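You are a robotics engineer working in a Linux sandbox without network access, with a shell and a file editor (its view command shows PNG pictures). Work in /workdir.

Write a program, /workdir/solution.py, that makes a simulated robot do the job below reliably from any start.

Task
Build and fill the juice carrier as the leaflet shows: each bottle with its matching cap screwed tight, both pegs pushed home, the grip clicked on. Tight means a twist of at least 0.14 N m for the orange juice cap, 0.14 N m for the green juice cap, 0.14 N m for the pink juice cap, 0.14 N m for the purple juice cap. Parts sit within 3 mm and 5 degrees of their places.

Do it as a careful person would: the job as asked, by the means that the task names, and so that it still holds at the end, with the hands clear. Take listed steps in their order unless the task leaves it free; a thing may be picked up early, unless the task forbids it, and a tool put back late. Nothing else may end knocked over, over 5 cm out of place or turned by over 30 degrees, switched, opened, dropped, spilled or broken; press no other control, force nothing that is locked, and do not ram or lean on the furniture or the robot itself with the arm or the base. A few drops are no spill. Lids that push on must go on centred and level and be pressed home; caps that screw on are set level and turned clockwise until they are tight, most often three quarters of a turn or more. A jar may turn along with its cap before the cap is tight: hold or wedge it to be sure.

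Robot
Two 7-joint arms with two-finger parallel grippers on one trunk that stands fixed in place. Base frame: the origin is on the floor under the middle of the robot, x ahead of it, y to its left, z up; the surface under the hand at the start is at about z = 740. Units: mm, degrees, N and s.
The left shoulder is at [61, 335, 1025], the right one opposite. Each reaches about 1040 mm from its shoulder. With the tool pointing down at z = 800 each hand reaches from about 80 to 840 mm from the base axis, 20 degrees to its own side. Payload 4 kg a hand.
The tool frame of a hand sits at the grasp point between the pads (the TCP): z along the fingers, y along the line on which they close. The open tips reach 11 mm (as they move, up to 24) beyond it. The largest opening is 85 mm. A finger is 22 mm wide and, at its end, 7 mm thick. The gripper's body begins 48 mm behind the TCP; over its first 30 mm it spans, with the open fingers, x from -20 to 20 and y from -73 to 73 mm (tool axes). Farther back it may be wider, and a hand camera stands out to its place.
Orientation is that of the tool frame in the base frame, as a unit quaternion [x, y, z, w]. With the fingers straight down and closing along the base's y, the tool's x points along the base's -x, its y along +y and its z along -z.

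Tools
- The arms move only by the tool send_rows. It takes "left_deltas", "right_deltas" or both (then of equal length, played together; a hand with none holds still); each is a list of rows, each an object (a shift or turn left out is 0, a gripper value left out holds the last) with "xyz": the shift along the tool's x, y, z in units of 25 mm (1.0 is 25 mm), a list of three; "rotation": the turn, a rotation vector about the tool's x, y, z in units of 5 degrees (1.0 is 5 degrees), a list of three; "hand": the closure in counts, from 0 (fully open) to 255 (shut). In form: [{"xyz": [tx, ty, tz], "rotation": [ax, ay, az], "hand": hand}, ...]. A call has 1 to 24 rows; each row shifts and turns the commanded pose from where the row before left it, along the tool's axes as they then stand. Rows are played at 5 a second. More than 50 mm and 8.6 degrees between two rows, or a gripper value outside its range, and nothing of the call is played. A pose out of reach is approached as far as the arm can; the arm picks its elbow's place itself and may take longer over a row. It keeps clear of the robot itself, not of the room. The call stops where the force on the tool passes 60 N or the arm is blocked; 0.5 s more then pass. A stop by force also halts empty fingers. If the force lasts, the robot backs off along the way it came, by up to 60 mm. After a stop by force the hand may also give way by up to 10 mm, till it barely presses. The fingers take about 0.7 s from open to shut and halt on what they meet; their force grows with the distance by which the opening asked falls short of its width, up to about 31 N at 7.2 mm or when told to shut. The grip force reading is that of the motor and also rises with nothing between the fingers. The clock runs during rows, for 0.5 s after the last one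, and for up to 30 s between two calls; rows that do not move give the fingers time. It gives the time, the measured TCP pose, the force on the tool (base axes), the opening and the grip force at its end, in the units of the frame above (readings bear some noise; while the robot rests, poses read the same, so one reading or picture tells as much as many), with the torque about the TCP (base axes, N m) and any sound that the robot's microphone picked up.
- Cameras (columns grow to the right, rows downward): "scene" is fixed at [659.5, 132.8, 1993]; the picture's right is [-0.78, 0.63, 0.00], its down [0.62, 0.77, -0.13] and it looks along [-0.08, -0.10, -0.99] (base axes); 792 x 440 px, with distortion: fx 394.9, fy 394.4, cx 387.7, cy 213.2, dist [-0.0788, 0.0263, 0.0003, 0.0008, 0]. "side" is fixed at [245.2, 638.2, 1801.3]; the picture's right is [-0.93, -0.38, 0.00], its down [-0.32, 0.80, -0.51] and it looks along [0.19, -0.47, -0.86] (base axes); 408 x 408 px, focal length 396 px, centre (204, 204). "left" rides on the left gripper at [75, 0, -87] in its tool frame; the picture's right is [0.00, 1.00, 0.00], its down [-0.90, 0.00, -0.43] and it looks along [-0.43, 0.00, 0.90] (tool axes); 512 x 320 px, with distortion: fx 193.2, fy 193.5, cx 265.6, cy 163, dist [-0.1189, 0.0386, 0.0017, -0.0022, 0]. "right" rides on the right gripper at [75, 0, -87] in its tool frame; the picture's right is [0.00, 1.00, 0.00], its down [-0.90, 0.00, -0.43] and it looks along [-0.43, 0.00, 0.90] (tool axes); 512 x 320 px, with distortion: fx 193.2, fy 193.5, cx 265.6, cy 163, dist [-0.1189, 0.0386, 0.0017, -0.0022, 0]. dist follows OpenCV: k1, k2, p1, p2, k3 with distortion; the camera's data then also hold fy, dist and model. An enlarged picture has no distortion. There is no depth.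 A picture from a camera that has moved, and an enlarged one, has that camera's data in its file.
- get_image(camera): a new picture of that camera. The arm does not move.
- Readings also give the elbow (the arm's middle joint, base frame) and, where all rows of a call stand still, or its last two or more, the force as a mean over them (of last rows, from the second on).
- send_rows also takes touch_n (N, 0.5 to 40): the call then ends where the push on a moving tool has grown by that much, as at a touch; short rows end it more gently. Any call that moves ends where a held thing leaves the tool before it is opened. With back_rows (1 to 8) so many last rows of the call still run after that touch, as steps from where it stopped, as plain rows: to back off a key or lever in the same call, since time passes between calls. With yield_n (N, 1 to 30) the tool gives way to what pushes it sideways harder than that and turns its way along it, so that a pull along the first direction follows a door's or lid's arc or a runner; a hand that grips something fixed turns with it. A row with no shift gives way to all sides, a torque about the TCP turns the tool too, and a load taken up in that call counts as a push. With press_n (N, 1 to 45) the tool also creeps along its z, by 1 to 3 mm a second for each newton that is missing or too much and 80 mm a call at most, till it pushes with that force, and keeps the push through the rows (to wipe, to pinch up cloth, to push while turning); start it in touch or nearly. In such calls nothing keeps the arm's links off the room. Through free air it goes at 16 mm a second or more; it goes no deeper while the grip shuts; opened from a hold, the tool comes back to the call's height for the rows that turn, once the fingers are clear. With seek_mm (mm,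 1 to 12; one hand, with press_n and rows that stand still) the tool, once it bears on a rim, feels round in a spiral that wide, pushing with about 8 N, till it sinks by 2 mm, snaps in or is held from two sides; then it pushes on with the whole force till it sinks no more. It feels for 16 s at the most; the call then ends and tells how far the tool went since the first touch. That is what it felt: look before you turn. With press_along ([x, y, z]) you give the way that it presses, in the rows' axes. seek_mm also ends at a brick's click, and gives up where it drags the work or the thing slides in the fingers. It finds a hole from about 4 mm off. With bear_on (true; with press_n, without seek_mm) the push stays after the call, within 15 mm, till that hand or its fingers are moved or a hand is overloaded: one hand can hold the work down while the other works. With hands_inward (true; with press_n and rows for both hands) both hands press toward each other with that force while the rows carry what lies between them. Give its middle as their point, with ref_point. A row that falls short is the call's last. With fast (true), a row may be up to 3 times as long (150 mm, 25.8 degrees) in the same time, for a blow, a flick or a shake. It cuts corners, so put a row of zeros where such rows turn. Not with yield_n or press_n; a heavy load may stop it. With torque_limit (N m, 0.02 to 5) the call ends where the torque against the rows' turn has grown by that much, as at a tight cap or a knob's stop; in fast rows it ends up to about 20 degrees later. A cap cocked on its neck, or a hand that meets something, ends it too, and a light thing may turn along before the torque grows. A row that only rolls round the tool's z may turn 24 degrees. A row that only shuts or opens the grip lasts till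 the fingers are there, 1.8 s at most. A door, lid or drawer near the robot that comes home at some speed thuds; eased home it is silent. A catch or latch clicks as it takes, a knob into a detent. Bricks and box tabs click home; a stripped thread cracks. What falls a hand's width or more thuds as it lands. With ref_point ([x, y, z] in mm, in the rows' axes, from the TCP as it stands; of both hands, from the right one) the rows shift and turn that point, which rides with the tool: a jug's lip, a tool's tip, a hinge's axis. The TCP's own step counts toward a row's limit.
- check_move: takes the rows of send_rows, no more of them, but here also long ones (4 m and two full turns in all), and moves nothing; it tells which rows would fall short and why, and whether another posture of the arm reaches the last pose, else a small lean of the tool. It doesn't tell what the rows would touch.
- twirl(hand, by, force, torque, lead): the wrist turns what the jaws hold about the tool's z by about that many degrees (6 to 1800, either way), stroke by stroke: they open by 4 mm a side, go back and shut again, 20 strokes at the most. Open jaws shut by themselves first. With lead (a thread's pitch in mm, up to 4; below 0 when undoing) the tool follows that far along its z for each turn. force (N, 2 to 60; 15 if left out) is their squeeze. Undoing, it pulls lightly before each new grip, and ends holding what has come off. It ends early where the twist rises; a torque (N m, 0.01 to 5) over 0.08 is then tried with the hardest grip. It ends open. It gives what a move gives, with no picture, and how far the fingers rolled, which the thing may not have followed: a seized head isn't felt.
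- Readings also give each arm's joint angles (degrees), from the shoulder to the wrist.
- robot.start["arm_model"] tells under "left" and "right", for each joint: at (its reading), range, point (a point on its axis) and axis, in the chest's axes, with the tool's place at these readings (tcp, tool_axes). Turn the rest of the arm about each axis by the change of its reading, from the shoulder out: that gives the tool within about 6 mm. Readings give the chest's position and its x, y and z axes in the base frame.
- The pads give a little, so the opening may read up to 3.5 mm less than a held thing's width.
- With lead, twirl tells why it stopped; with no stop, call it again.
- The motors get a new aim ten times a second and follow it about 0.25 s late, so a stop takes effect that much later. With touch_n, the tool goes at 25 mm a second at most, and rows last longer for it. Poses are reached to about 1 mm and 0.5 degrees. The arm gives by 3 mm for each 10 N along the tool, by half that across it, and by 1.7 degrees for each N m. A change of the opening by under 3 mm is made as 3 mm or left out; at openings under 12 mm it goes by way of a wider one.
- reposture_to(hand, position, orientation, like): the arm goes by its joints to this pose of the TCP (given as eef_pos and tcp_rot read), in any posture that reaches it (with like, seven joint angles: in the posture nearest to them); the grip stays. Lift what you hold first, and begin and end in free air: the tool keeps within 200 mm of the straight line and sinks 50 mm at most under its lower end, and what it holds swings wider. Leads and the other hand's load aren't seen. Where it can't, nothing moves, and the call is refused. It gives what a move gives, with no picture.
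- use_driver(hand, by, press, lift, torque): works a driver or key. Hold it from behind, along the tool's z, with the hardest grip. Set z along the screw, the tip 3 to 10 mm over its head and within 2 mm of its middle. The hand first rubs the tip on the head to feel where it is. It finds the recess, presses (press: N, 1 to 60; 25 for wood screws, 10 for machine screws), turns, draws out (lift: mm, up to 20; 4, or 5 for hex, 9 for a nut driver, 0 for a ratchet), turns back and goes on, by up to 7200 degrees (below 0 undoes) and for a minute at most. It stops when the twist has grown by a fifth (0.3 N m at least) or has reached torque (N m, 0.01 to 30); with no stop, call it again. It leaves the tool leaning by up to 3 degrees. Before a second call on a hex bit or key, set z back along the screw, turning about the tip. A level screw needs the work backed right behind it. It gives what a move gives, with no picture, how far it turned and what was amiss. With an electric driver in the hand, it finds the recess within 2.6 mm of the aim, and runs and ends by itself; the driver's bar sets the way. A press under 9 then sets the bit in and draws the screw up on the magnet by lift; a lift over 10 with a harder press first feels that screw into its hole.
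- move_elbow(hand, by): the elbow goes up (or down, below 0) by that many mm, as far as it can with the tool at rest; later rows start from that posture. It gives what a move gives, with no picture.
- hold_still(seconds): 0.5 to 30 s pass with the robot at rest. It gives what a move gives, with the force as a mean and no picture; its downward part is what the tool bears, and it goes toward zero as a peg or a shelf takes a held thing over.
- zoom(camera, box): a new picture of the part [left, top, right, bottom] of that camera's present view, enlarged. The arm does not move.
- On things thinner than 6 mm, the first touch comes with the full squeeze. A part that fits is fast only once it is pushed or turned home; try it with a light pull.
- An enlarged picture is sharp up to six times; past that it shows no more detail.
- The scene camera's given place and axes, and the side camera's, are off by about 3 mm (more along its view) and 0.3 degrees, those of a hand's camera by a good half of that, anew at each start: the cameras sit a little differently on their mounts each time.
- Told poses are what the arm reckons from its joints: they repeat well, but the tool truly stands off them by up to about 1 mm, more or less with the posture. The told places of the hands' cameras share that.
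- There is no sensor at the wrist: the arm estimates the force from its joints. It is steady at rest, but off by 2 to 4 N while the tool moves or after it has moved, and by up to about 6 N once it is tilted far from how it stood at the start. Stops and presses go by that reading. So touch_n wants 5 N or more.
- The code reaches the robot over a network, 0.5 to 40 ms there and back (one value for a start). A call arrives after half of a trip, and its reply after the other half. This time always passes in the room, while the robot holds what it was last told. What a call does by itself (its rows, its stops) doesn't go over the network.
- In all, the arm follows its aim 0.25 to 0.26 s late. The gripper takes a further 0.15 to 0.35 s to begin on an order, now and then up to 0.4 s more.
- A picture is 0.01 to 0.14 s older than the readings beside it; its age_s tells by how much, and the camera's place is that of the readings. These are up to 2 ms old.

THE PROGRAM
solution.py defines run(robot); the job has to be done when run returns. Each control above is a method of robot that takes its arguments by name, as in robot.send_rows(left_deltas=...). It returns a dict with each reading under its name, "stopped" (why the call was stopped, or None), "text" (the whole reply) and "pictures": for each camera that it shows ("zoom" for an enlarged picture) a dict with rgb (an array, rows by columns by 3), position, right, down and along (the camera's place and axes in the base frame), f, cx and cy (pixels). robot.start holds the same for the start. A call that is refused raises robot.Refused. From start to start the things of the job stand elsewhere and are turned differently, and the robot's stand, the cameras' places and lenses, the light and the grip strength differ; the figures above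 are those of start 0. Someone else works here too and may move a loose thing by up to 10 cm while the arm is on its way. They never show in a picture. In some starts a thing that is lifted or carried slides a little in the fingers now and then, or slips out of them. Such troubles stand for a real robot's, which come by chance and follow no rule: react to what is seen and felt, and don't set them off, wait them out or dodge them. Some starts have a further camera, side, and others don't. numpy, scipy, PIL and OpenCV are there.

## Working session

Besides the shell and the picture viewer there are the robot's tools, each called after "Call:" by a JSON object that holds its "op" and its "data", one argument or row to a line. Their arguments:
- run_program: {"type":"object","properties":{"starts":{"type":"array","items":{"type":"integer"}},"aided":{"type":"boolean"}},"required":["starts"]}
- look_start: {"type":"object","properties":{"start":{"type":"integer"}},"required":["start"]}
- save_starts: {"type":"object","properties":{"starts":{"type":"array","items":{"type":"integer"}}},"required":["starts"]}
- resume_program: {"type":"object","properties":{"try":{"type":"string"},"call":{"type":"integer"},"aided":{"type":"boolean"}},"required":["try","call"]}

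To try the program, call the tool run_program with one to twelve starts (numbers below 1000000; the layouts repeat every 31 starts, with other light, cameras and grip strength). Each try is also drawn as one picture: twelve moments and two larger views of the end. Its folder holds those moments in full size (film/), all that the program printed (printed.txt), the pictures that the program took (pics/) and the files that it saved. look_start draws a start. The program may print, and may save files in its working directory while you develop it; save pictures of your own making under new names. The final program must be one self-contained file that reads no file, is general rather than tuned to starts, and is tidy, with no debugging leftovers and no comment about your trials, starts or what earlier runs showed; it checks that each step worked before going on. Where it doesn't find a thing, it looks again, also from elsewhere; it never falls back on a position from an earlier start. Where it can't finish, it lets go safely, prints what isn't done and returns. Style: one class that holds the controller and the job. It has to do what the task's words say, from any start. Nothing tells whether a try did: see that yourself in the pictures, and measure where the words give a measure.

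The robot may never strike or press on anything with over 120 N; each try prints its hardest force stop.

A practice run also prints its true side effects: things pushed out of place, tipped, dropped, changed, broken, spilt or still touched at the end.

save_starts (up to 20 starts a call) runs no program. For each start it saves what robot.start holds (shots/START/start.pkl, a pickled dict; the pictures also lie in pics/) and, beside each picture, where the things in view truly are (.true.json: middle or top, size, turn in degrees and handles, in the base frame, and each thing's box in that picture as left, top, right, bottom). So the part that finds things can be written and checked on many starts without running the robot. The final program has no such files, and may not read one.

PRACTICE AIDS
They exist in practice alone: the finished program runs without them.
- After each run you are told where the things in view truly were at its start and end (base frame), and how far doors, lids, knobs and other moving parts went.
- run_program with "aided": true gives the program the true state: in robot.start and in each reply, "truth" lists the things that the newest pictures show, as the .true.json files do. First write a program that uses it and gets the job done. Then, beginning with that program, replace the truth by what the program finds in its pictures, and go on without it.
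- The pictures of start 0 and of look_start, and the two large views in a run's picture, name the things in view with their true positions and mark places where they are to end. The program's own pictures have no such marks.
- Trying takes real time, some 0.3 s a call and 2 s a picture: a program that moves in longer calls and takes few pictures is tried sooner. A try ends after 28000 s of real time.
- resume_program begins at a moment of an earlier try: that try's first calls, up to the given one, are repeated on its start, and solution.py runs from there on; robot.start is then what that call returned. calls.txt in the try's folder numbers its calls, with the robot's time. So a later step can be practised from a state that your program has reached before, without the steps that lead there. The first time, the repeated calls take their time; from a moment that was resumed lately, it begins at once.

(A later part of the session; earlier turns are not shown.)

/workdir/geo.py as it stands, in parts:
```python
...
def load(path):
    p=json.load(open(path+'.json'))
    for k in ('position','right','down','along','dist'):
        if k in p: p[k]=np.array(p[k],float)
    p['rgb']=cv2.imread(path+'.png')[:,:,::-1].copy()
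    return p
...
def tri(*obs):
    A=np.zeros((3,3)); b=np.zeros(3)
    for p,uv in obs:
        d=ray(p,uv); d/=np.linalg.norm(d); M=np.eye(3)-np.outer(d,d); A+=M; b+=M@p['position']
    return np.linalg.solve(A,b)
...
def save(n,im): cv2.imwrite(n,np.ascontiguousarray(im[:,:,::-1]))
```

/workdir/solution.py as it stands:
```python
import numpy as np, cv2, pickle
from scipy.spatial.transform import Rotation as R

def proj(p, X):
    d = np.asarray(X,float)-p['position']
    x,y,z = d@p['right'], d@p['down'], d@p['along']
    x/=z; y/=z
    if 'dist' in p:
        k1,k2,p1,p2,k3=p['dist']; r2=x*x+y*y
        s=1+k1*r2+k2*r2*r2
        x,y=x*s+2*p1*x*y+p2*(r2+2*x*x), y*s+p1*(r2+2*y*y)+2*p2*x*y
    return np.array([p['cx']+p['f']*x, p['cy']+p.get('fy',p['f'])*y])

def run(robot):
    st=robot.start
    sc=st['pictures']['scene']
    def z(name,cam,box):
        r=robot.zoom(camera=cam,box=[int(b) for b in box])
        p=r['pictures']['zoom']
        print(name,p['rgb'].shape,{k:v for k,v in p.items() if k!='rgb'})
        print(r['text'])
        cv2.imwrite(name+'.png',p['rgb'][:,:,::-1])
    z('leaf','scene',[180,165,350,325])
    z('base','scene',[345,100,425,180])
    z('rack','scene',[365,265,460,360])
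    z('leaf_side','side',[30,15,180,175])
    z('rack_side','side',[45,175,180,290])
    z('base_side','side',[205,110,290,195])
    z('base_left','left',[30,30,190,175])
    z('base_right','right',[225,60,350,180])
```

View /workdir/tmp/a.png

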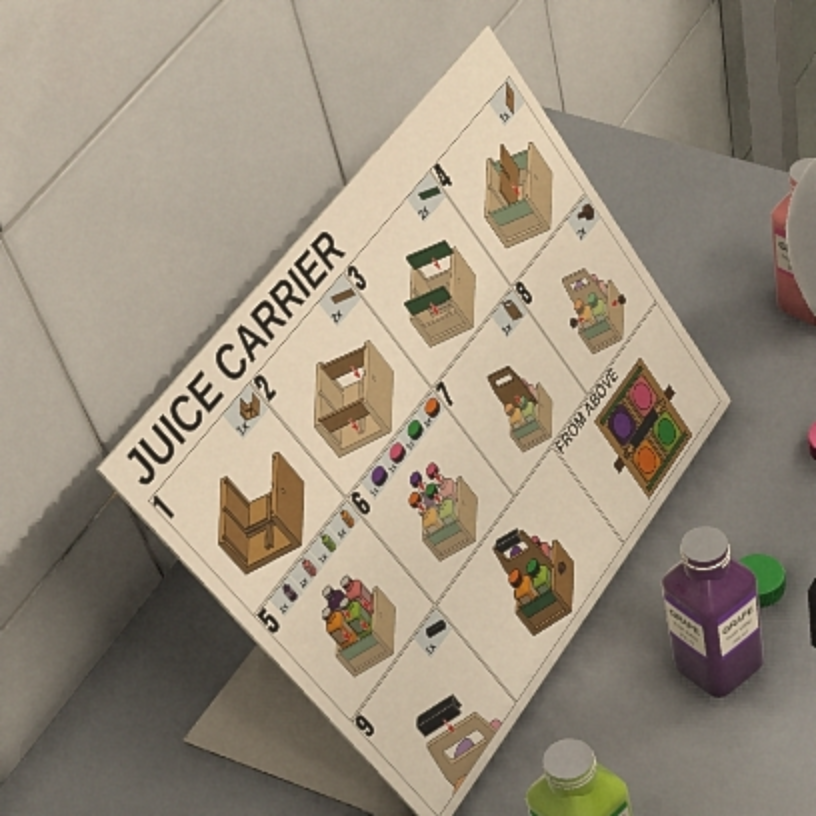

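```bash
cd /workdir; python3 -c "
from geo import *
a=load('runs/003_start0/pics/001_zoom'); b=load('runs/003_start0/pics/004_zoom')
print(tri((a,(188,54)),(b,(244,13))), tri((a,(443,416)),(b,(49,234))), tri((a,(403,24)),(b,(365.5,200))))
"
cat > explib.py <<'EOF'
import numpy as np, cv2, pickle, json, time
from scipy.spatial.transform import Rotation as R
def proj(p, X):
    d = np.asarray(X,float)-p['position']
    z=d@p['along']; x=d@p['right']/z; y=d@p['down']/z
    if 'dist' in p:
        k1,k2,p1,p2,k3=p['dist']; r2=x*x+y*y
        s=1+k1*r2+k2*r2*r2
        x,y=x*s+2*p1*x*y+p2*(r2+2*x*x), y*s+p1*(r2+2*y*y)+2*p2*x*y
    return np.stack([p['cx']+p['f']*x, p['cy']+p.get('fy',p['f'])*y],-1)
def down(yaw=0,pitch=0):
    return R.from_euler('z',yaw,degrees=True)*R.from_euler('y',-pitch,degrees=True)*R.from_quat([0,1,0,0])
class E:
    def __init__(s,robot):
        s.r=robot; s.last=robot.start; s.n=0
    def pose(s,h): return np.array(s.last[h+'_eef_pos'],float), R.from_quat(s.last[h+'_tcp_rot'])
    def note(s,r):
        s.last=r; return r
    def rows(s,h,p,q,step=48,astep=8.3,hand=None):
        p0,q0=s.pose(h); p=np.asarray(p,float)
        rv=(q0.inv()*q).as_rotvec(degrees=True)
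        n=int(max(1,np.ceil(np.linalg.norm(p-p0)/step),np.ceil(np.linalg.norm(rv)/astep)))
        rows=[]
        for i in range(n):
            qi=q0*R.from_rotvec(rv*i/n,degrees=True)
            row={'xyz':list(qi.inv().apply((p-p0)/n)/25),'rotation':list(rv/n/5)}
            if hand is not None: row['hand']=hand
            rows.append(row)
        return rows
    def move(s,h,p,q=None,step=48,hand=None,**kw):
        if q is None: q=s.pose(h)[1]
        rows=s.rows(h,p,q,step,hand=hand)
        for i in range(0,len(rows),24):
            t=time.time()
            r=s.note(s.r.send_rows(**{h+'_deltas':rows[i:i+24]},**kw))
            if r['stopped']: print('STOP',r['stopped']); break
        pp,qq=s.pose(h)
        print(h,'to',np.round(p,1),'err',np.round(pp-p,1),round(np.degrees((qq.inv()*q).magnitude()),2),'F',r[h+'_wrist_force'],'gap',r[h+'_finger_gap'],'t',r['clock'],'J',r[h+'_joint angles'],list(r.get('pictures',{})))
        return r
    def zoom(s,name,cam,box):
        r=s.r.zoom(camera=cam,box=[int(round(b)) for b in box]); p=r['pictures']['zoom']; s.keep(name,p); return p
    def img(s,name,cam):
        p=s.r.get_image(camera=cam)['pictures'][cam]; s.keep(name,p); return p
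    def keep(s,name,p):
        cv2.imwrite(name+'.png',np.ascontiguousarray(p['rgb'][:,:,::-1]))
        json.dump({k:(v.tolist() if hasattr(v,'tolist') else v) for k,v in p.items() if k!='rgb'},open(name+'.json','w'))
    def zoomat(s,name,cam,full,X,rad):
        X=np.asarray(X,float)
        c=proj(full,X); w=rad*full['f']/((X-full['position'])@full['along'])
        H,W=full['rgb'].shape[:2]
        return s.zoom(name,cam,[max(0,c[0]-w),max(0,c[1]-w),min(W,c[0]+w),min(H,c[1]+w)])
EOF
cat explib.py > solution.py; cat >> solution.py <<'EOF'
def run(robot):
    e=E(robot)
    r=e.move('right',[560,-130,1090],down(0,45))
    print(r['text'])
    f=e.img('full0','right')
    bl=np.array([801,77,745.]); br=np.array([787,-341,745.]); 
    tl=np.array([945,72,1000.])
    e.zoomat('leaf_all','right',f,(br+tl)/2,190)
    for i in range(4):
        for j in range(3):
            X=bl+(br-bl)*(i+.5)/4+(tl-bl)*(2.5-j)/3*0.88
            e.zoomat(f'leaf_{j}{i}','right',f,X,58)
EOF
```

```text
[ 939.49051244 -351.65988603  995.75983935] [950.87947509  72.02210491 998.59013662] [ 787.59518968 -344.4433119   737.40729377]
```

```bash
cd /workdir; sed -i 's/\[560,-130,1090\]/[690,-130,1020]/' solution.py
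```

```text
(no output)
```

Call:
{"op": "run_program", "data": {
  "starts": [0]
}}

```text
start 0: the program ran to its end; ended at 2 s after 15 calls; force stops 0; side effects: none; picture: runs/004_start0/film.png
truly, at the start (base frame, mm): carrier base middle [422.0, -170.0, 779.0], turned -35.0 degrees; plain slat middle [633.0, 298.0, 767.0], turned -101.0 degrees; green slat middle [598.0, 304.0, 767.0], turned -101.0 degrees; plain slat middle [702.0, 284.0, 767.0], turned -101.0 degrees; green slat middle [667.0, 291.0, 767.0], turned -101.0 degrees; cross divider middle [736.0, 278.0, 782.0], turned -101.0 degrees; handle board middle [775.0, 270.0, 844.0], turned -101.0 degrees; locking peg middle [556.0, 567.0, 748.0], turned 132.0 degrees; locking peg middle [511.0, 270.0, 748.0], turned -5.0 degrees; mango juice bottle middle [533.0, 94.0, 799.0], turned -21.0 degrees; lime juice bottle middle [693.0, 60.0, 799.0], turned -17.0 degrees; guava juice bottle middle [769.0, -467.0, 799.0], turned 80.0 degrees; grape juice bottle middle [690.0, -120.0, 799.0], turned 160.0 degrees; orange juice cap middle [571.0, -277.0, 747.0], turned -49.0 degrees; green juice cap middle [694.0, -192.0, 747.0], turned 100.0 degrees; pink juice cap middle [697.0, -333.0, 747.0], turned 83.0 degrees
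truly, at the end (base frame, mm): carrier base middle [422.0, -170.0, 779.0], turned -35.0 degrees; plain slat middle [633.0, 298.0, 767.0], turned -101.0 degrees; green slat middle [598.0, 304.0, 767.0], turned -101.0 degrees; plain slat middle [702.0, 284.0, 767.0], turned -101.0 degrees; green slat middle [667.0, 291.0, 767.0], turned -101.0 degrees; cross divider middle [736.0, 278.0, 782.0], turned -101.0 degrees; handle board middle [775.0, 270.0, 844.0], turned -101.0 degrees; locking peg middle [556.0, 567.0, 748.0], turned 132.0 degrees; locking peg middle [511.0, 270.0, 748.0], turned -5.0 degrees; mango juice bottle middle [533.0, 94.0, 799.0], turned -21.0 degrees; lime juice bottle middle [693.0, 60.0, 799.0], turned -17.0 degrees; guava juice bottle middle [769.0, -467.0, 799.0], turned 80.0 degrees; grape juice bottle middle [690.0, -120.0, 799.0], turned 160.0 degrees; orange juice cap middle [571.0, -277.0, 747.0], turned -49.0 degrees; green juice cap middle [694.0, -192.0, 747.0], turned 100.0 degrees; pink juice cap middle [697.0, -333.0, 747.0], turned 83.0 degrees
right to [ 690 -130 1020] err [-0.5 -0.1 -0.3] 0.6 F [0.1, 0.1, -1.8] gap 85.1 t 2.0 J [-1.5, 33.5, -43.2, 93.0, 75.8, 43.0, 99.2] []
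clock: 2.0
left_eef_pos: [446.6, 108.2, 1033.2]
left_tcp_rot: [0.0, 1.0, 0.0, 0.0]
left_wrist_force: [0.5, 0.1, -0.2]
left_moment: [0.04, 0.07, 0.0]
left_finger_gap: 85.1
left_gripper_force: 0.0
left_joint angles: [6.4, 23.4, -34.8, 83.9, 13.5, 76.9, 137.9]
left_elbow: [224.0, 318.2, 1412.1]
right_eef_pos: [689.5, -130.1, 1019.7]
right_tcp_rot: [0.002, 0.925, -0.003, 0.379]
right_wrist_force: [0.1, 0.1, -1.8]
right_moment: [-0.34, -0.21, 0.01]
right_finger_gap: 85.1
right_gripper_force: 0.1
right_joint angles: [-1.5, 33.5, -43.2, 93.0, 75.8, 43.0, 99.2]
right_elbow: [288.0, -343.1, 1377.9]
right joints allow a turn about the tool's z of: [360.0, -70.0]
chest position: [0.1, -0.1, 1024.9]
chest axes: [[1.0, 0.0, 0.0], [0.0, 1.0, 0.0], [0.0, 0.0, 1.0]]
```

```bash
cd /workdir; python3 -c "
from geo import *
ims=[[load(f'runs/004_start0/leaf_{j}{i}')['rgb'][:,56:456] for i in range(4)] for j in range(3)]
save('tmp/a.png',np.vstack([np.hstack([x[::-1,::-1] for x in r]) for r in ims]))
"
```

```text
(no output)
```

View /workdir/tmp/a.png

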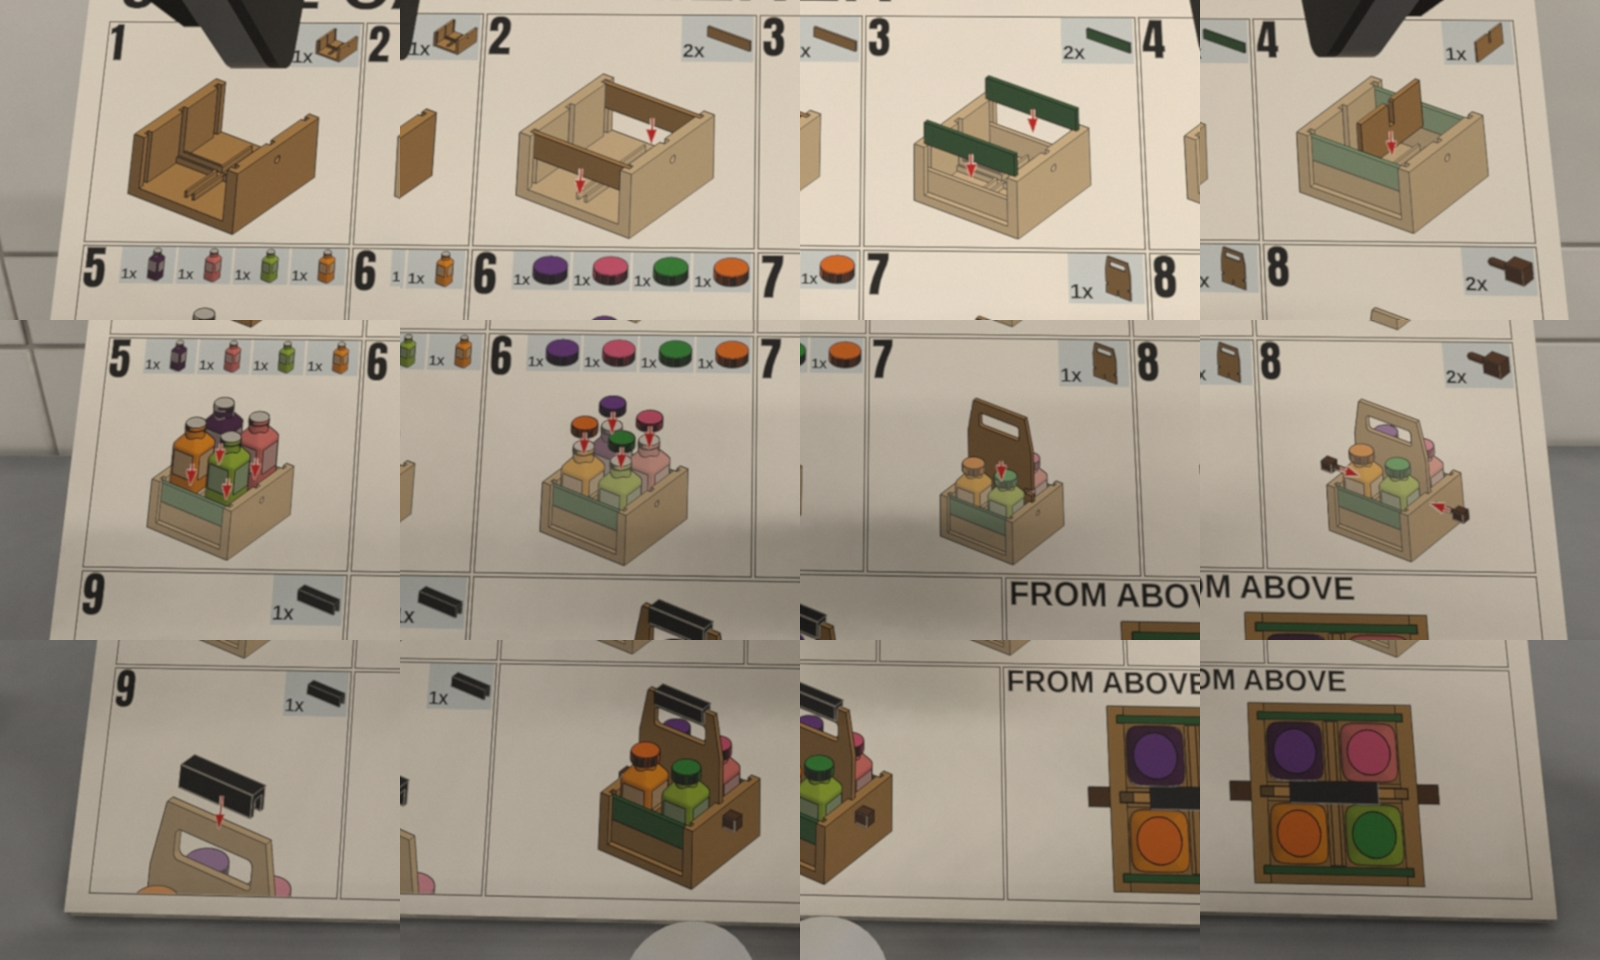

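```bash
cd /workdir; cat explib.py > solution.py; cat >> solution.py <<'EOF'
def run(robot):
    e=E(robot)
    sc=robot.start['pictures']['scene']
    p,q=e.pose('right')
    r=e.move('right',[650,-100,1080],down(0,35))
    f=e.img('full0','right')
    e.zoom('leaf','right',[130,60,400,230])
EOF
python3 - <<'EOF'
import json
for i in range(12):
    T={}
    for c in ('scene','left','right','side'):
        try: d=json.load(open(f'/workdir/shots/{i}/pics/000_{c}.true.json'))
        except: print(i,'no',c); continue
        for t in d['things']: T[(t['name'],tuple(t['centre']))]=t
    print(i,'; '.join(f"{t['name'].replace(' juice','').replace('locking ','')} {[int(x) for x in t['centre']]} {int(t['yaw'])}" for t in T.values() if 'slat' not in t['name'] and 'divider' not in t['name']))
    print('   ',[(t['name'][:5],int(t['centre'][0])) for t in sorted(T.values(),key=lambda t:t['centre'][0]) if 'slat' in t['name'] or 'divider' in t['name'] or 'board' in t['name']], set((t['name'][-5:],tuple(t['size'])) for t in T.values()) if i<3 else '')
EOF
```

```text
0 carrier base [422, -170, 779] -35; handle board [775, 270, 844] -101; peg [556, 567, 748] 132; peg [511, 270, 748] -5; mango bottle [533, 94, 799] -21; lime bottle [693, 60, 799] -17; guava bottle [769, -467, 799] 80; grape bottle [690, -120, 799] 160; orange cap [571, -277, 747] -49; green cap [694, -192, 747] 100; pink cap [697, -333, 747] 83
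    [('green', 598), ('plain', 633), ('green', 667), ('plain', 702), ('cross', 736), ('handl', 775)] {('ottle', (48.0, 48.0, 118.0)), ('vider', (116.0, 6.0, 60.0)), (' base', (143.0, 146.0, 78.0)), ('g peg', (38.0, 16.0, 16.0)), (' slat', (126.0, 6.0, 30.0)), ('e cap', (37.0, 37.0, 14.0)), ('board', (126.0, 8.0, 185.0))}
1 carrier base [597, 28, 779] 74; handle board [789, 235, 844] -89; peg [419, 110, 748] -38; peg [637, 333, 748] 8; mango bottle [723, -161, 799] -4; lime bottle [616, -385, 799] -167; guava bottle [545, -147, 799] -101; grape bottle [762, -29, 799] 178; orange cap [642, -294, 747] -58; green cap [804, -162, 747] 47; pink cap [636, -207, 747] 29
    [('green', 609), ('plain', 644), ('green', 679), ('plain', 714), ('cross', 749), ('handl', 789)] {('ottle', (48.0, 48.0, 118.0)), ('vider', (116.0, 6.0, 60.0)), (' base', (143.0, 146.0, 78.0)), ('g peg', (38.0, 16.0, 16.0)), (' slat', (126.0, 6.0, 30.0)), ('e cap', (37.0, 37.0, 14.0)), ('board', (126.0, 8.0, 185.0))}
2 carrier base [709, 112, 779] -81; handle board [704, 342, 844] -83; peg [567, 226, 748] -170; peg [777, 474, 748] 18; mango bottle [704, -121, 799] 63; lime bottle [571, 70, 799] 169; guava bottle [636, -19, 799] 112; grape bottle [678, -371, 799] 155; orange cap [663, -219, 747] 41; green cap [587, -372, 747] -125; pink cap [392, -131, 747] -127
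    [('green', 526), ('plain', 560), ('green', 595), ('plain', 630), ('cross', 665), ('handl', 704)] {('ottle', (48.0, 48.0, 118.0)), ('vider', (116.0, 6.0, 60.0)), (' base', (143.0, 146.0, 78.0)), ('g peg', (38.0, 16.0, 16.0)), (' slat', (126.0, 6.0, 30.0)), ('e cap', (37.0, 37.0, 14.0)), ('board', (126.0, 8.0, 185.0))}
3 carrier base [641, 122, 779] 173; handle board [769, 319, 844] -82; peg [539, 465, 748] 62; peg [616, 415, 748] -18; mango bottle [558, -50, 799] 87; lime bottle [778, 121, 799] -115; guava bottle [623, -233, 799] -162; grape bottle [555, -134, 799] 77; orange cap [736, -71, 747] -88; green cap [418, -35, 747] 57; pink cap [725, -280, 747] -73
    [('green', 591), ('plain', 626), ('green', 660), ('plain', 695), ('cross', 730), ('handl', 769)] 
4 carrier base [621, 45, 779] -133; handle board [657, 248, 844] -96; peg [812, 329, 748] -2; peg [527, 434, 748] 2; mango bottle [591, -102, 799] -87; lime bottle [387, -142, 799] 122; guava bottle [783, 76, 799] 172; grape bottle [589, -396, 799] 117; orange cap [762, -395, 747] -52; green cap [663, -169, 747] 28; pink cap [555, -212, 747] 103
    [('green', 478), ('plain', 512), ('green', 547), ('plain', 582), ('cross', 617), ('handl', 657)] 
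5 carrier base [501, -41, 779] 159; handle board [616, 178, 844] -79; peg [950, 104, 748] 117; peg [467, 387, 748] -143; mango bottle [747, 16, 799] -136; lime bottle [703, -139, 799] -31; guava bottle [430, -208, 799] -136; grape bottle [572, -205, 799] -117; orange cap [646, -244, 747] -27; green cap [438, -340, 747] -110; pink cap [661, -469, 747] 122
    [('green', 440), ('plain', 474), ('green', 508), ('plain', 543), ('cross', 577), ('handl', 616)] 
6 carrier base [518, -21, 779] -121; handle board [713, 149, 844] -120; peg [865, 305, 748] -74; peg [758, 391, 748] -158; mango bottle [709, 10, 799] 35; lime bottle [699, -143, 799] 48; guava bottle [427, -188, 799] -56; grape bottle [571, -362, 799] -7; orange cap [783, -334, 747] 58; green cap [821, -409, 747] -172; pink cap [762, -265, 747] 173
    [('green', 557), ('plain', 588), ('green', 618), ('plain', 648), ('cross', 679), ('handl', 713)] 
7 carrier base [690, 71, 779] 93; handle board [769, 282, 844] -77; peg [618, 409, 748] 111; peg [713, 428, 748] -94; mango bottle [761, -165, 799] -12; lime bottle [414, -248, 799] 23; guava bottle [743, -82, 799] -79; grape bottle [535, -199, 799] -3; orange cap [442, -467, 747] 179; green cap [440, 38, 747] -64; pink cap [657, -106, 747] 19
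    [('green', 594), ('plain', 628), ('green', 662), ('plain', 696), ('cross', 730), ('handl', 769)] 
8 carrier base [509, -55, 779] 8; handle board [735, 192, 844] -83; peg [586, 338, 748] -10; peg [672, 299, 748] 112; mango bottle [647, -37, 799] -155; lime bottle [477, -401, 799] -109; guava bottle [729, -478, 799] 46; grape bottle [683, -300, 799] -74; orange cap [684, -367, 747] 98; green cap [474, -227, 747] -125; pink cap [448, -565, 747] -55
    [('green', 557), ('plain', 592), ('green', 626), ('plain', 661), ('cross', 696), ('handl', 735)] 
9 carrier base [604, 98, 779] -96; handle board [764, 289, 844] -98; peg [485, 297, 748] 10; peg [659, 424, 748] 59; mango bottle [388, 21, 799] 154; lime bottle [801, -320, 799] 176; guava bottle [723, -81, 799] 91; grape bottle [588, -135, 799] 148; orange cap [632, -37, 747] 62; green cap [659, -259, 747] -48; pink cap [480, 10, 747] -77
    [('green', 586), ('plain', 621), ('green', 656), ('plain', 690), ('cross', 725), ('handl', 764)] 
10 carrier base [757, -130, 779] 157; handle board [757, 113, 844] -93; peg [634, 219, 748] 162; peg [760, 395, 748] 131; mango bottle [458, -14, 799] 175; lime bottle [591, -312, 799] -85; guava bottle [603, -594, 799] 29; grape bottle [597, -205, 799] 133; orange cap [663, -480, 747] 47; green cap [755, -402, 747] -101; pink cap [687, -296, 747] 63
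    [('green', 577), ('plain', 612), ('green', 647), ('plain', 682), ('cross', 717), ('handl', 757)] 
11 carrier base [697, 38, 779] -156; handle board [815, 242, 844] -85; peg [491, 160, 748] 175; peg [479, 326, 748] 49; mango bottle [554, 30, 799] -90; lime bottle [691, -400, 799] 67; guava bottle [788, -115, 799] -52; grape bottle [499, -85, 799] -18; orange cap [582, -150, 747] 60; green cap [577, -293, 747] 57; pink cap [685, -182, 747] 142
    [('green', 636), ('plain', 671), ('green', 706), ('plain', 741), ('cross', 776), ('handl', 815)] 
```

Call:
{"op": "run_program", "data": {
  "starts": [1,2,3,4,5,6]
}}

```text
start 1: the program ran to its end; ended at 2 s after 3 calls; force stops 0; side effects: none; picture: runs/005_start1/film.png
truly, at the start (base frame, mm): carrier base middle [597.0, 28.0, 779.0], turned 74.0 degrees; plain slat middle [644.0, 234.0, 767.0], turned -89.0 degrees; green slat middle [609.0, 234.0, 767.0], turned -89.0 degrees; plain slat middle [714.0, 235.0, 767.0], turned -89.0 degrees; green slat middle [679.0, 234.0, 767.0], turned -89.0 degrees; cross divider middle [749.0, 235.0, 782.0], turned -89.0 degrees; handle board middle [789.0, 235.0, 844.0], turned -89.0 degrees; locking peg middle [419.0, 110.0, 748.0], turned -38.0 degrees; locking peg middle [637.0, 333.0, 748.0], turned 8.0 degrees; mango juice bottle middle [723.0, -161.0, 799.0], turned -4.0 degrees; lime juice bottle middle [616.0, -385.0, 799.0], turned -167.0 degrees; guava juice bottle middle [545.0, -147.0, 799.0], turned -101.0 degrees; grape juice bottle middle [762.0, -29.0, 799.0], turned 178.0 degrees; orange juice cap middle [642.0, -294.0, 747.0], turned -58.0 degrees; green juice cap middle [804.0, -162.0, 747.0], turned 47.0 degrees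; pink juice cap middle [636.0, -207.0, 747.0], turned 29.0 degrees
truly, at the end (base frame, mm): carrier base middle [597.0, 28.0, 779.0], turned 74.0 degrees; plain slat middle [644.0, 234.0, 767.0], turned -89.0 degrees; green slat middle [609.0, 234.0, 767.0], turned -89.0 degrees; plain slat middle [714.0, 235.0, 767.0], turned -89.0 degrees; green slat middle [679.0, 234.0, 767.0], turned -89.0 degrees; cross divider middle [749.0, 235.0, 782.0], turned -89.0 degrees; handle board middle [789.0, 235.0, 844.0], turned -89.0 degrees; locking peg middle [419.0, 110.0, 748.0], turned -38.0 degrees; locking peg middle [637.0, 333.0, 748.0], turned 8.0 degrees; mango juice bottle middle [723.0, -161.0, 799.0], turned -4.0 degrees; lime juice bottle middle [616.0, -385.0, 799.0], turned -167.0 degrees; guava juice bottle middle [545.0, -147.0, 799.0], turned -101.0 degrees; grape juice bottle middle [762.0, -29.0, 799.0], turned 178.0 degrees; orange juice cap middle [642.0, -294.0, 747.0], turned -58.0 degrees; green juice cap middle [804.0, -162.0, 747.0], turned 47.0 degrees; pink juice cap middle [636.0, -207.0, 747.0], turned 29.0 degrees
right to [ 650 -100 1080] err [-0.4  0.1 -0.2] 0.14 F [-2.4, 0.9, -0.9] gap 85.1 t 1.6 J [8.6, 27.1, -32.7, 79.7, 42.9, 53.5, 126.1] []

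start 2: the program ran to its end; ended at 2 s after 3 calls; force stops 0; side effects: none; picture: runs/005_start2/film.png
truly, at the start (base frame, mm): carrier base middle [709.0, 112.0, 779.0], turned -81.0 degrees; plain slat middle [560.0, 326.0, 767.0], turned -83.0 degrees; green slat middle [526.0, 322.0, 767.0], turned -83.0 degrees; plain slat middle [630.0, 334.0, 767.0], turned -83.0 degrees; green slat middle [595.0, 330.0, 767.0], turned -83.0 degrees; cross divider middle [665.0, 338.0, 782.0], turned -83.0 degrees; handle board middle [704.0, 342.0, 844.0], turned -83.0 degrees; locking peg middle [567.0, 226.0, 748.0], turned -170.0 degrees; locking peg middle [777.0, 474.0, 748.0], turned 18.0 degrees; mango juice bottle middle [704.0, -121.0, 799.0], turned 63.0 degrees; lime juice bottle middle [571.0, 70.0, 799.0], turned 169.0 degrees; guava juice bottle middle [636.0, -19.0, 799.0], turned 112.0 degrees; grape juice bottle middle [678.0, -371.0, 799.0], turned 155.0 degrees; orange juice cap middle [663.0, -219.0, 747.0], turned 41.0 degrees; green juice cap middle [587.0, -372.0, 747.0], turned -125.0 degrees; pink juice cap middle [392.0, -131.0, 747.0], turned -127.0 degrees
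truly, at the end (base frame, mm): carrier base middle [709.0, 112.0, 779.0], turned -81.0 degrees; plain slat middle [560.0, 326.0, 767.0], turned -83.0 degrees; green slat middle [526.0, 322.0, 767.0], turned -83.0 degrees; plain slat middle [630.0, 334.0, 767.0], turned -83.0 degrees; green slat middle [595.0, 330.0, 767.0], turned -83.0 degrees; cross divider middle [665.0, 338.0, 782.0], turned -83.0 degrees; handle board middle [704.0, 342.0, 844.0], turned -83.0 degrees; locking peg middle [567.0, 226.0, 748.0], turned -170.0 degrees; locking peg middle [777.0, 474.0, 748.0], turned 18.0 degrees; mango juice bottle middle [704.0, -121.0, 799.0], turned 63.0 degrees; lime juice bottle middle [571.0, 70.0, 799.0], turned 169.0 degrees; guava juice bottle middle [636.0, -19.0, 799.0], turned 112.0 degrees; grape juice bottle middle [678.0, -371.0, 799.0], turned 155.0 degrees; orange juice cap middle [663.0, -219.0, 747.0], turned 41.0 degrees; green juice cap middle [587.0, -372.0, 747.0], turned -125.0 degrees; pink juice cap middle [392.0, -131.0, 747.0], turned -127.0 degrees
right to [ 650 -100 1080] err [0.  0.7 0.3] 0.12 F [0.5, 1.1, 1.1] gap 85.1 t 1.6 J [-1.7, 32.6, -53.2, 79.2, 56.7, 61.0, 118.2] []

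start 3: the program ran to its end; ended at 2 s after 3 calls; force stops 0; side effects: none; picture: runs/005_start3/film.png
truly, at the start (base frame, mm): carrier base middle [641.0, 122.0, 779.0], turned 173.0 degrees; plain slat middle [626.0, 298.0, 767.0], turned -82.0 degrees; green slat middle [591.0, 293.0, 767.0], turned -82.0 degrees; plain slat middle [695.0, 308.0, 767.0], turned -82.0 degrees; green slat middle [660.0, 303.0, 767.0], turned -82.0 degrees; cross divider middle [730.0, 313.0, 782.0], turned -82.0 degrees; handle board middle [769.0, 319.0, 844.0], turned -82.0 degrees; locking peg middle [539.0, 465.0, 748.0], turned 62.0 degrees; locking peg middle [616.0, 415.0, 748.0], turned -18.0 degrees; mango juice bottle middle [558.0, -50.0, 799.0], turned 87.0 degrees; lime juice bottle middle [778.0, 121.0, 799.0], turned -115.0 degrees; guava juice bottle middle [623.0, -233.0, 799.0], turned -162.0 degrees; grape juice bottle middle [555.0, -134.0, 799.0], turned 77.0 degrees; orange juice cap middle [736.0, -71.0, 747.0], turned -88.0 degrees; green juice cap middle [418.0, -35.0, 747.0], turned 57.0 degrees; pink juice cap middle [725.0, -280.0, 747.0], turned -73.0 degrees
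truly, at the end (base frame, mm): carrier base middle [641.0, 122.0, 779.0], turned 173.0 degrees; plain slat middle [626.0, 298.0, 767.0], turned -82.0 degrees; green slat middle [591.0, 293.0, 767.0], turned -82.0 degrees; plain slat middle [695.0, 308.0, 767.0], turned -82.0 degrees; green slat middle [660.0, 303.0, 767.0], turned -82.0 degrees; cross divider middle [730.0, 313.0, 782.0], turned -82.0 degrees; handle board middle [769.0, 319.0, 844.0], turned -82.0 degrees; locking peg middle [539.0, 465.0, 748.0], turned 62.0 degrees; locking peg middle [616.0, 415.0, 748.0], turned -18.0 degrees; mango juice bottle middle [558.0, -50.0, 799.0], turned 87.0 degrees; lime juice bottle middle [778.0, 121.0, 799.0], turned -115.0 degrees; guava juice bottle middle [623.0, -233.0, 799.0], turned -162.0 degrees; grape juice bottle middle [555.0, -134.0, 799.0], turned 77.0 degrees; orange juice cap middle [736.0, -71.0, 747.0], turned -88.0 degrees; green juice cap middle [418.0, -35.0, 747.0], turned 57.0 degrees; pink juice cap middle [725.0, -280.0, 747.0], turned -73.0 degrees
right to [ 650 -100 1080] err [ 0.6 -0.1 -0.3] 0.46 F [-0.9, 0.2, -0.4] gap 85.2 t 1.5 J [14.9, 25.5, -21.9, 79.6, 35.6, 51.0, 130.8] []

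start 4: the program ran to its end; ended at 2 s after 3 calls; force stops 0; side effects: none; picture: runs/005_start4/film.png
truly, at the start (base frame, mm): carrier base middle [621.0, 45.0, 779.0], turned -133.0 degrees; plain slat middle [512.0, 263.0, 767.0], turned -96.0 degrees; green slat middle [478.0, 267.0, 767.0], turned -96.0 degrees; plain slat middle [582.0, 256.0, 767.0], turned -96.0 degrees; green slat middle [547.0, 260.0, 767.0], turned -96.0 degrees; cross divider middle [617.0, 253.0, 782.0], turned -96.0 degrees; handle board middle [657.0, 248.0, 844.0], turned -96.0 degrees; locking peg middle [812.0, 329.0, 748.0], turned -2.0 degrees; locking peg middle [527.0, 434.0, 748.0], turned 2.0 degrees; mango juice bottle middle [591.0, -102.0, 799.0], turned -87.0 degrees; lime juice bottle middle [387.0, -142.0, 799.0], turned 122.0 degrees; guava juice bottle middle [783.0, 76.0, 799.0], turned 172.0 degrees; grape juice bottle middle [589.0, -396.0, 799.0], turned 117.0 degrees; orange juice cap middle [762.0, -395.0, 747.0], turned -52.0 degrees; green juice cap middle [663.0, -169.0, 747.0], turned 28.0 degrees; pink juice cap middle [555.0, -212.0, 747.0], turned 103.0 degrees
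truly, at the end (base frame, mm): carrier base middle [621.0, 45.0, 779.0], turned -133.0 degrees; plain slat middle [512.0, 263.0, 767.0], turned -96.0 degrees; green slat middle [478.0, 267.0, 767.0], turned -96.0 degrees; plain slat middle [582.0, 256.0, 767.0], turned -96.0 degrees; green slat middle [547.0, 260.0, 767.0], turned -96.0 degrees; cross divider middle [617.0, 253.0, 782.0], turned -96.0 degrees; handle board middle [657.0, 248.0, 844.0], turned -96.0 degrees; locking peg middle [812.0, 329.0, 748.0], turned -2.0 degrees; locking peg middle [527.0, 434.0, 748.0], turned 2.0 degrees; mango juice bottle middle [591.0, -102.0, 799.0], turned -87.0 degrees; lime juice bottle middle [387.0, -142.0, 799.0], turned 122.0 degrees; guava juice bottle middle [783.0, 76.0, 799.0], turned 172.0 degrees; grape juice bottle middle [589.0, -396.0, 799.0], turned 117.0 degrees; orange juice cap middle [762.0, -395.0, 747.0], turned -52.0 degrees; green juice cap middle [663.0, -169.0, 747.0], turned 28.0 degrees; pink juice cap middle [555.0, -212.0, 747.0], turned 103.0 degrees
right to [ 650 -100 1080] err [-0.3 -1.1 -0.2] 0.14 F [0.6, -1.1, 0.5] gap 85.1 t 2.3 J [2.1, 29.8, -44.4, 79.7, 50.4, 57.1, 121.6] []

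start 5: the program ran to its end; ended at 2 s after 3 calls; force stops 0; side effects: none; picture: runs/005_start5/film.png
truly, at the start (base frame, mm): carrier base middle [501.0, -41.0, 779.0], turned 159.0 degrees; plain slat middle [474.0, 150.0, 767.0], turned -79.0 degrees; green slat middle [440.0, 143.0, 767.0], turned -79.0 degrees; plain slat middle [543.0, 164.0, 767.0], turned -79.0 degrees; green slat middle [508.0, 157.0, 767.0], turned -79.0 degrees; cross divider middle [577.0, 170.0, 782.0], turned -79.0 degrees; handle board middle [616.0, 178.0, 844.0], turned -79.0 degrees; locking peg middle [950.0, 104.0, 748.0], turned 117.0 degrees; locking peg middle [467.0, 387.0, 748.0], turned -143.0 degrees; mango juice bottle middle [747.0, 16.0, 799.0], turned -136.0 degrees; lime juice bottle middle [703.0, -139.0, 799.0], turned -31.0 degrees; guava juice bottle middle [430.0, -208.0, 799.0], turned -136.0 degrees; grape juice bottle middle [572.0, -205.0, 799.0], turned -117.0 degrees; orange juice cap middle [646.0, -244.0, 747.0], turned -27.0 degrees; green juice cap middle [438.0, -340.0, 747.0], turned -110.0 degrees; pink juice cap middle [661.0, -469.0, 747.0], turned 122.0 degrees
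truly, at the end (base frame, mm): carrier base middle [501.0, -41.0, 779.0], turned 159.0 degrees; plain slat middle [474.0, 150.0, 767.0], turned -79.0 degrees; green slat middle [440.0, 143.0, 767.0], turned -79.0 degrees; plain slat middle [543.0, 164.0, 767.0], turned -79.0 degrees; green slat middle [508.0, 157.0, 767.0], turned -79.0 degrees; cross divider middle [577.0, 170.0, 782.0], turned -79.0 degrees; handle board middle [616.0, 178.0, 844.0], turned -79.0 degrees; locking peg middle [950.0, 104.0, 748.0], turned 117.0 degrees; locking peg middle [467.0, 387.0, 748.0], turned -143.0 degrees; mango juice bottle middle [747.0, 16.0, 799.0], turned -136.0 degrees; lime juice bottle middle [703.0, -139.0, 799.0], turned -31.0 degrees; guava juice bottle middle [430.0, -208.0, 799.0], turned -136.0 degrees; grape juice bottle middle [572.0, -205.0, 799.0], turned -117.0 degrees; orange juice cap middle [646.0, -244.0, 747.0], turned -27.0 degrees; green juice cap middle [438.0, -340.0, 747.0], turned -110.0 degrees; pink juice cap middle [661.0, -469.0, 747.0], turned 122.0 degrees
right to [ 650 -100 1080] err [-0.6 -0.2  0.1] 0.12 F [0.8, -0.1, 1.2] gap 85.2 t 1.9 J [-3.8, 34.3, -58.0, 79.5, 60.2, 63.1, 116.5] []

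start 6: the program ran to its end; ended at 2 s after 3 calls; force stops 0; side effects: none; picture: runs/005_start6/film.png
truly, at the start (base frame, mm): carrier base middle [518.0, -21.0, 779.0], turned -121.0 degrees; plain slat middle [588.0, 221.0, 767.0], turned -120.0 degrees; green slat middle [557.0, 239.0, 767.0], turned -120.0 degrees; plain slat middle [648.0, 186.0, 767.0], turned -120.0 degrees; green slat middle [618.0, 204.0, 767.0], turned -120.0 degrees; cross divider middle [679.0, 169.0, 782.0], turned -120.0 degrees; handle board middle [713.0, 149.0, 844.0], turned -120.0 degrees; locking peg middle [865.0, 305.0, 748.0], turned -74.0 degrees; locking peg middle [758.0, 391.0, 748.0], turned -158.0 degrees; mango juice bottle middle [709.0, 10.0, 799.0], turned 35.0 degrees; lime juice bottle middle [699.0, -143.0, 799.0], turned 48.0 degrees; guava juice bottle middle [427.0, -188.0, 799.0], turned -56.0 degrees; grape juice bottle middle [571.0, -362.0, 799.0], turned -7.0 degrees; orange juice cap middle [783.0, -334.0, 747.0], turned 58.0 degrees; green juice cap middle [821.0, -409.0, 747.0], turned -172.0 degrees; pink juice cap middle [762.0, -265.0, 747.0], turned 173.0 degrees
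truly, at the end (base frame, mm): carrier base middle [518.0, -21.0, 779.0], turned -121.0 degrees; plain slat middle [588.0, 221.0, 767.0], turned -120.0 degrees; green slat middle [557.0, 239.0, 767.0], turned -120.0 degrees; plain slat middle [648.0, 186.0, 767.0], turned -120.0 degrees; green slat middle [618.0, 204.0, 767.0], turned -120.0 degrees; cross divider middle [679.0, 169.0, 782.0], turned -120.0 degrees; handle board middle [713.0, 149.0, 844.0], turned -120.0 degrees; locking peg middle [865.0, 305.0, 748.0], turned -74.0 degrees; locking peg middle [758.0, 391.0, 748.0], turned -158.0 degrees; mango juice bottle middle [709.0, 10.0, 799.0], turned 35.0 degrees; lime juice bottle middle [699.0, -143.0, 799.0], turned 48.0 degrees; guava juice bottle middle [427.0, -188.0, 799.0], turned -56.0 degrees; grape juice bottle middle [571.0, -362.0, 799.0], turned -7.0 degrees; orange juice cap middle [783.0, -334.0, 747.0], turned 58.0 degrees; green juice cap middle [821.0, -409.0, 747.0], turned -172.0 degrees; pink juice cap middle [762.0, -265.0, 747.0], turned 173.0 degrees
right to [ 650 -100 1080] err [ 0.3  0.  -0.3] 0.48 F [-0.6, 0.8, -1.3] gap 85.1 t 1.6 J [-0.9, 32.3, -51.5, 78.8, 55.1, 60.7, 119.5] []
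```

```bash
cd /workdir; python3 -c "
from geo import *
ims=[load(f'runs/005_start{i}/leaf')['rgb'][::-1,::-1] for i in range(1,7)]
save('tmp/a.png',np.vstack([np.hstack(ims[:3]),np.hstack(ims[3:])]))
"
```

```text
(no output)
```

View /workdir/tmp/a.png

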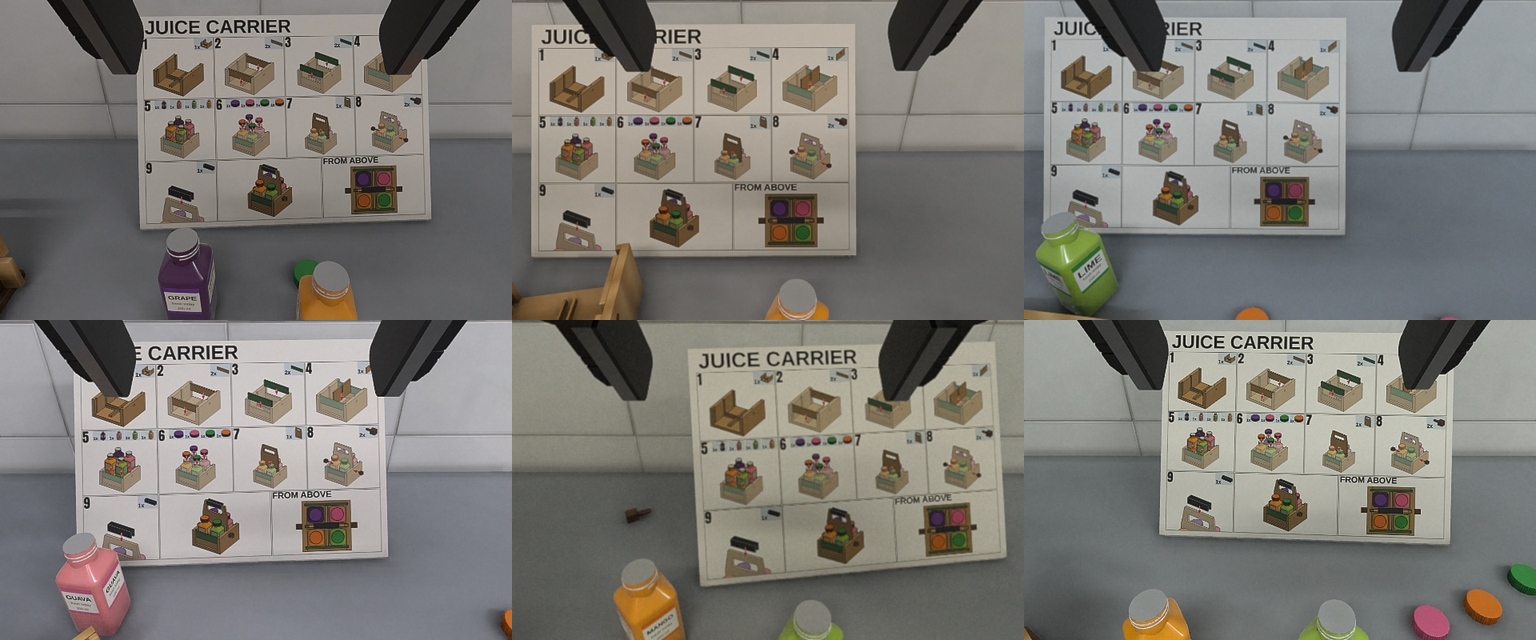

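```bash
cd /workdir; cat >> explib.py <<'EOF'
def lookpose(X,dist,yaw,elev_from_vertical,off=5):
    """camera looks at X from dist, direction yaw, angle from vertical; off = angle of the ray from tool z"""
    a=np.radians(elev_from_vertical); y=np.radians(yaw)
    d=np.array([np.sin(a)*np.cos(y),np.sin(a)*np.sin(y),-np.cos(a)])
    q=down(yaw,elev_from_vertical-off)
    return np.asarray(X,float)-d*dist-q.apply([75,0,-87]),q
def view(e,h,name,X,dist,yaw,el,rad,off=15):
    p,q=lookpose(X,dist,yaw,el,off)
    e.move(h,p,q)
    f=e.img(name+'_full',h)
    e.zoomat(name,h,f,X,rad)
    return f
EOF
cat explib.py > solution.py; cat >> solution.py <<'EOF'
def run(robot):
    e=E(robot)
    B=[422,-170,779]
    view(e,'right','b0',B,260,-35,0,85,0)
    view(e,'right','b1',B,260,-35,40,95)
    f=view(e,'right','b2',B,260,55,40,95)
    view(e,'right','b3',B,260,10,35,105)
    e.move('right',[450,-300,1050],down())
    view(e,'right','cap',[571,-277,747],200,0,50,25)
    view(e,'right','bot',[690,-120,799],230,20,65,70)
    f=view(e,'right','bot2',[690,-120,845],180,20,75,25)
    e.move('right',[450,-300,1050],down())
    view(e,'left','h0',[775,270,844],330,-11,60,105)
    view(e,'left','p0',[511,270,748],200,-5,0,25,0)
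    view(e,'left','p1',[511,270,748],220,-95,50,25)
    e.move('left',[500,250,1050],down(-50))
    view(e,'left','g0',[645,145,748],260,-50,0,50,0)
    e.move('left',[600,300,1080],down(-90))
    view(e,'left','h1',[720,280,830],330,-101,50,115)
    f=e.img('sc','scene')
EOF
```

```text
(no output)
```

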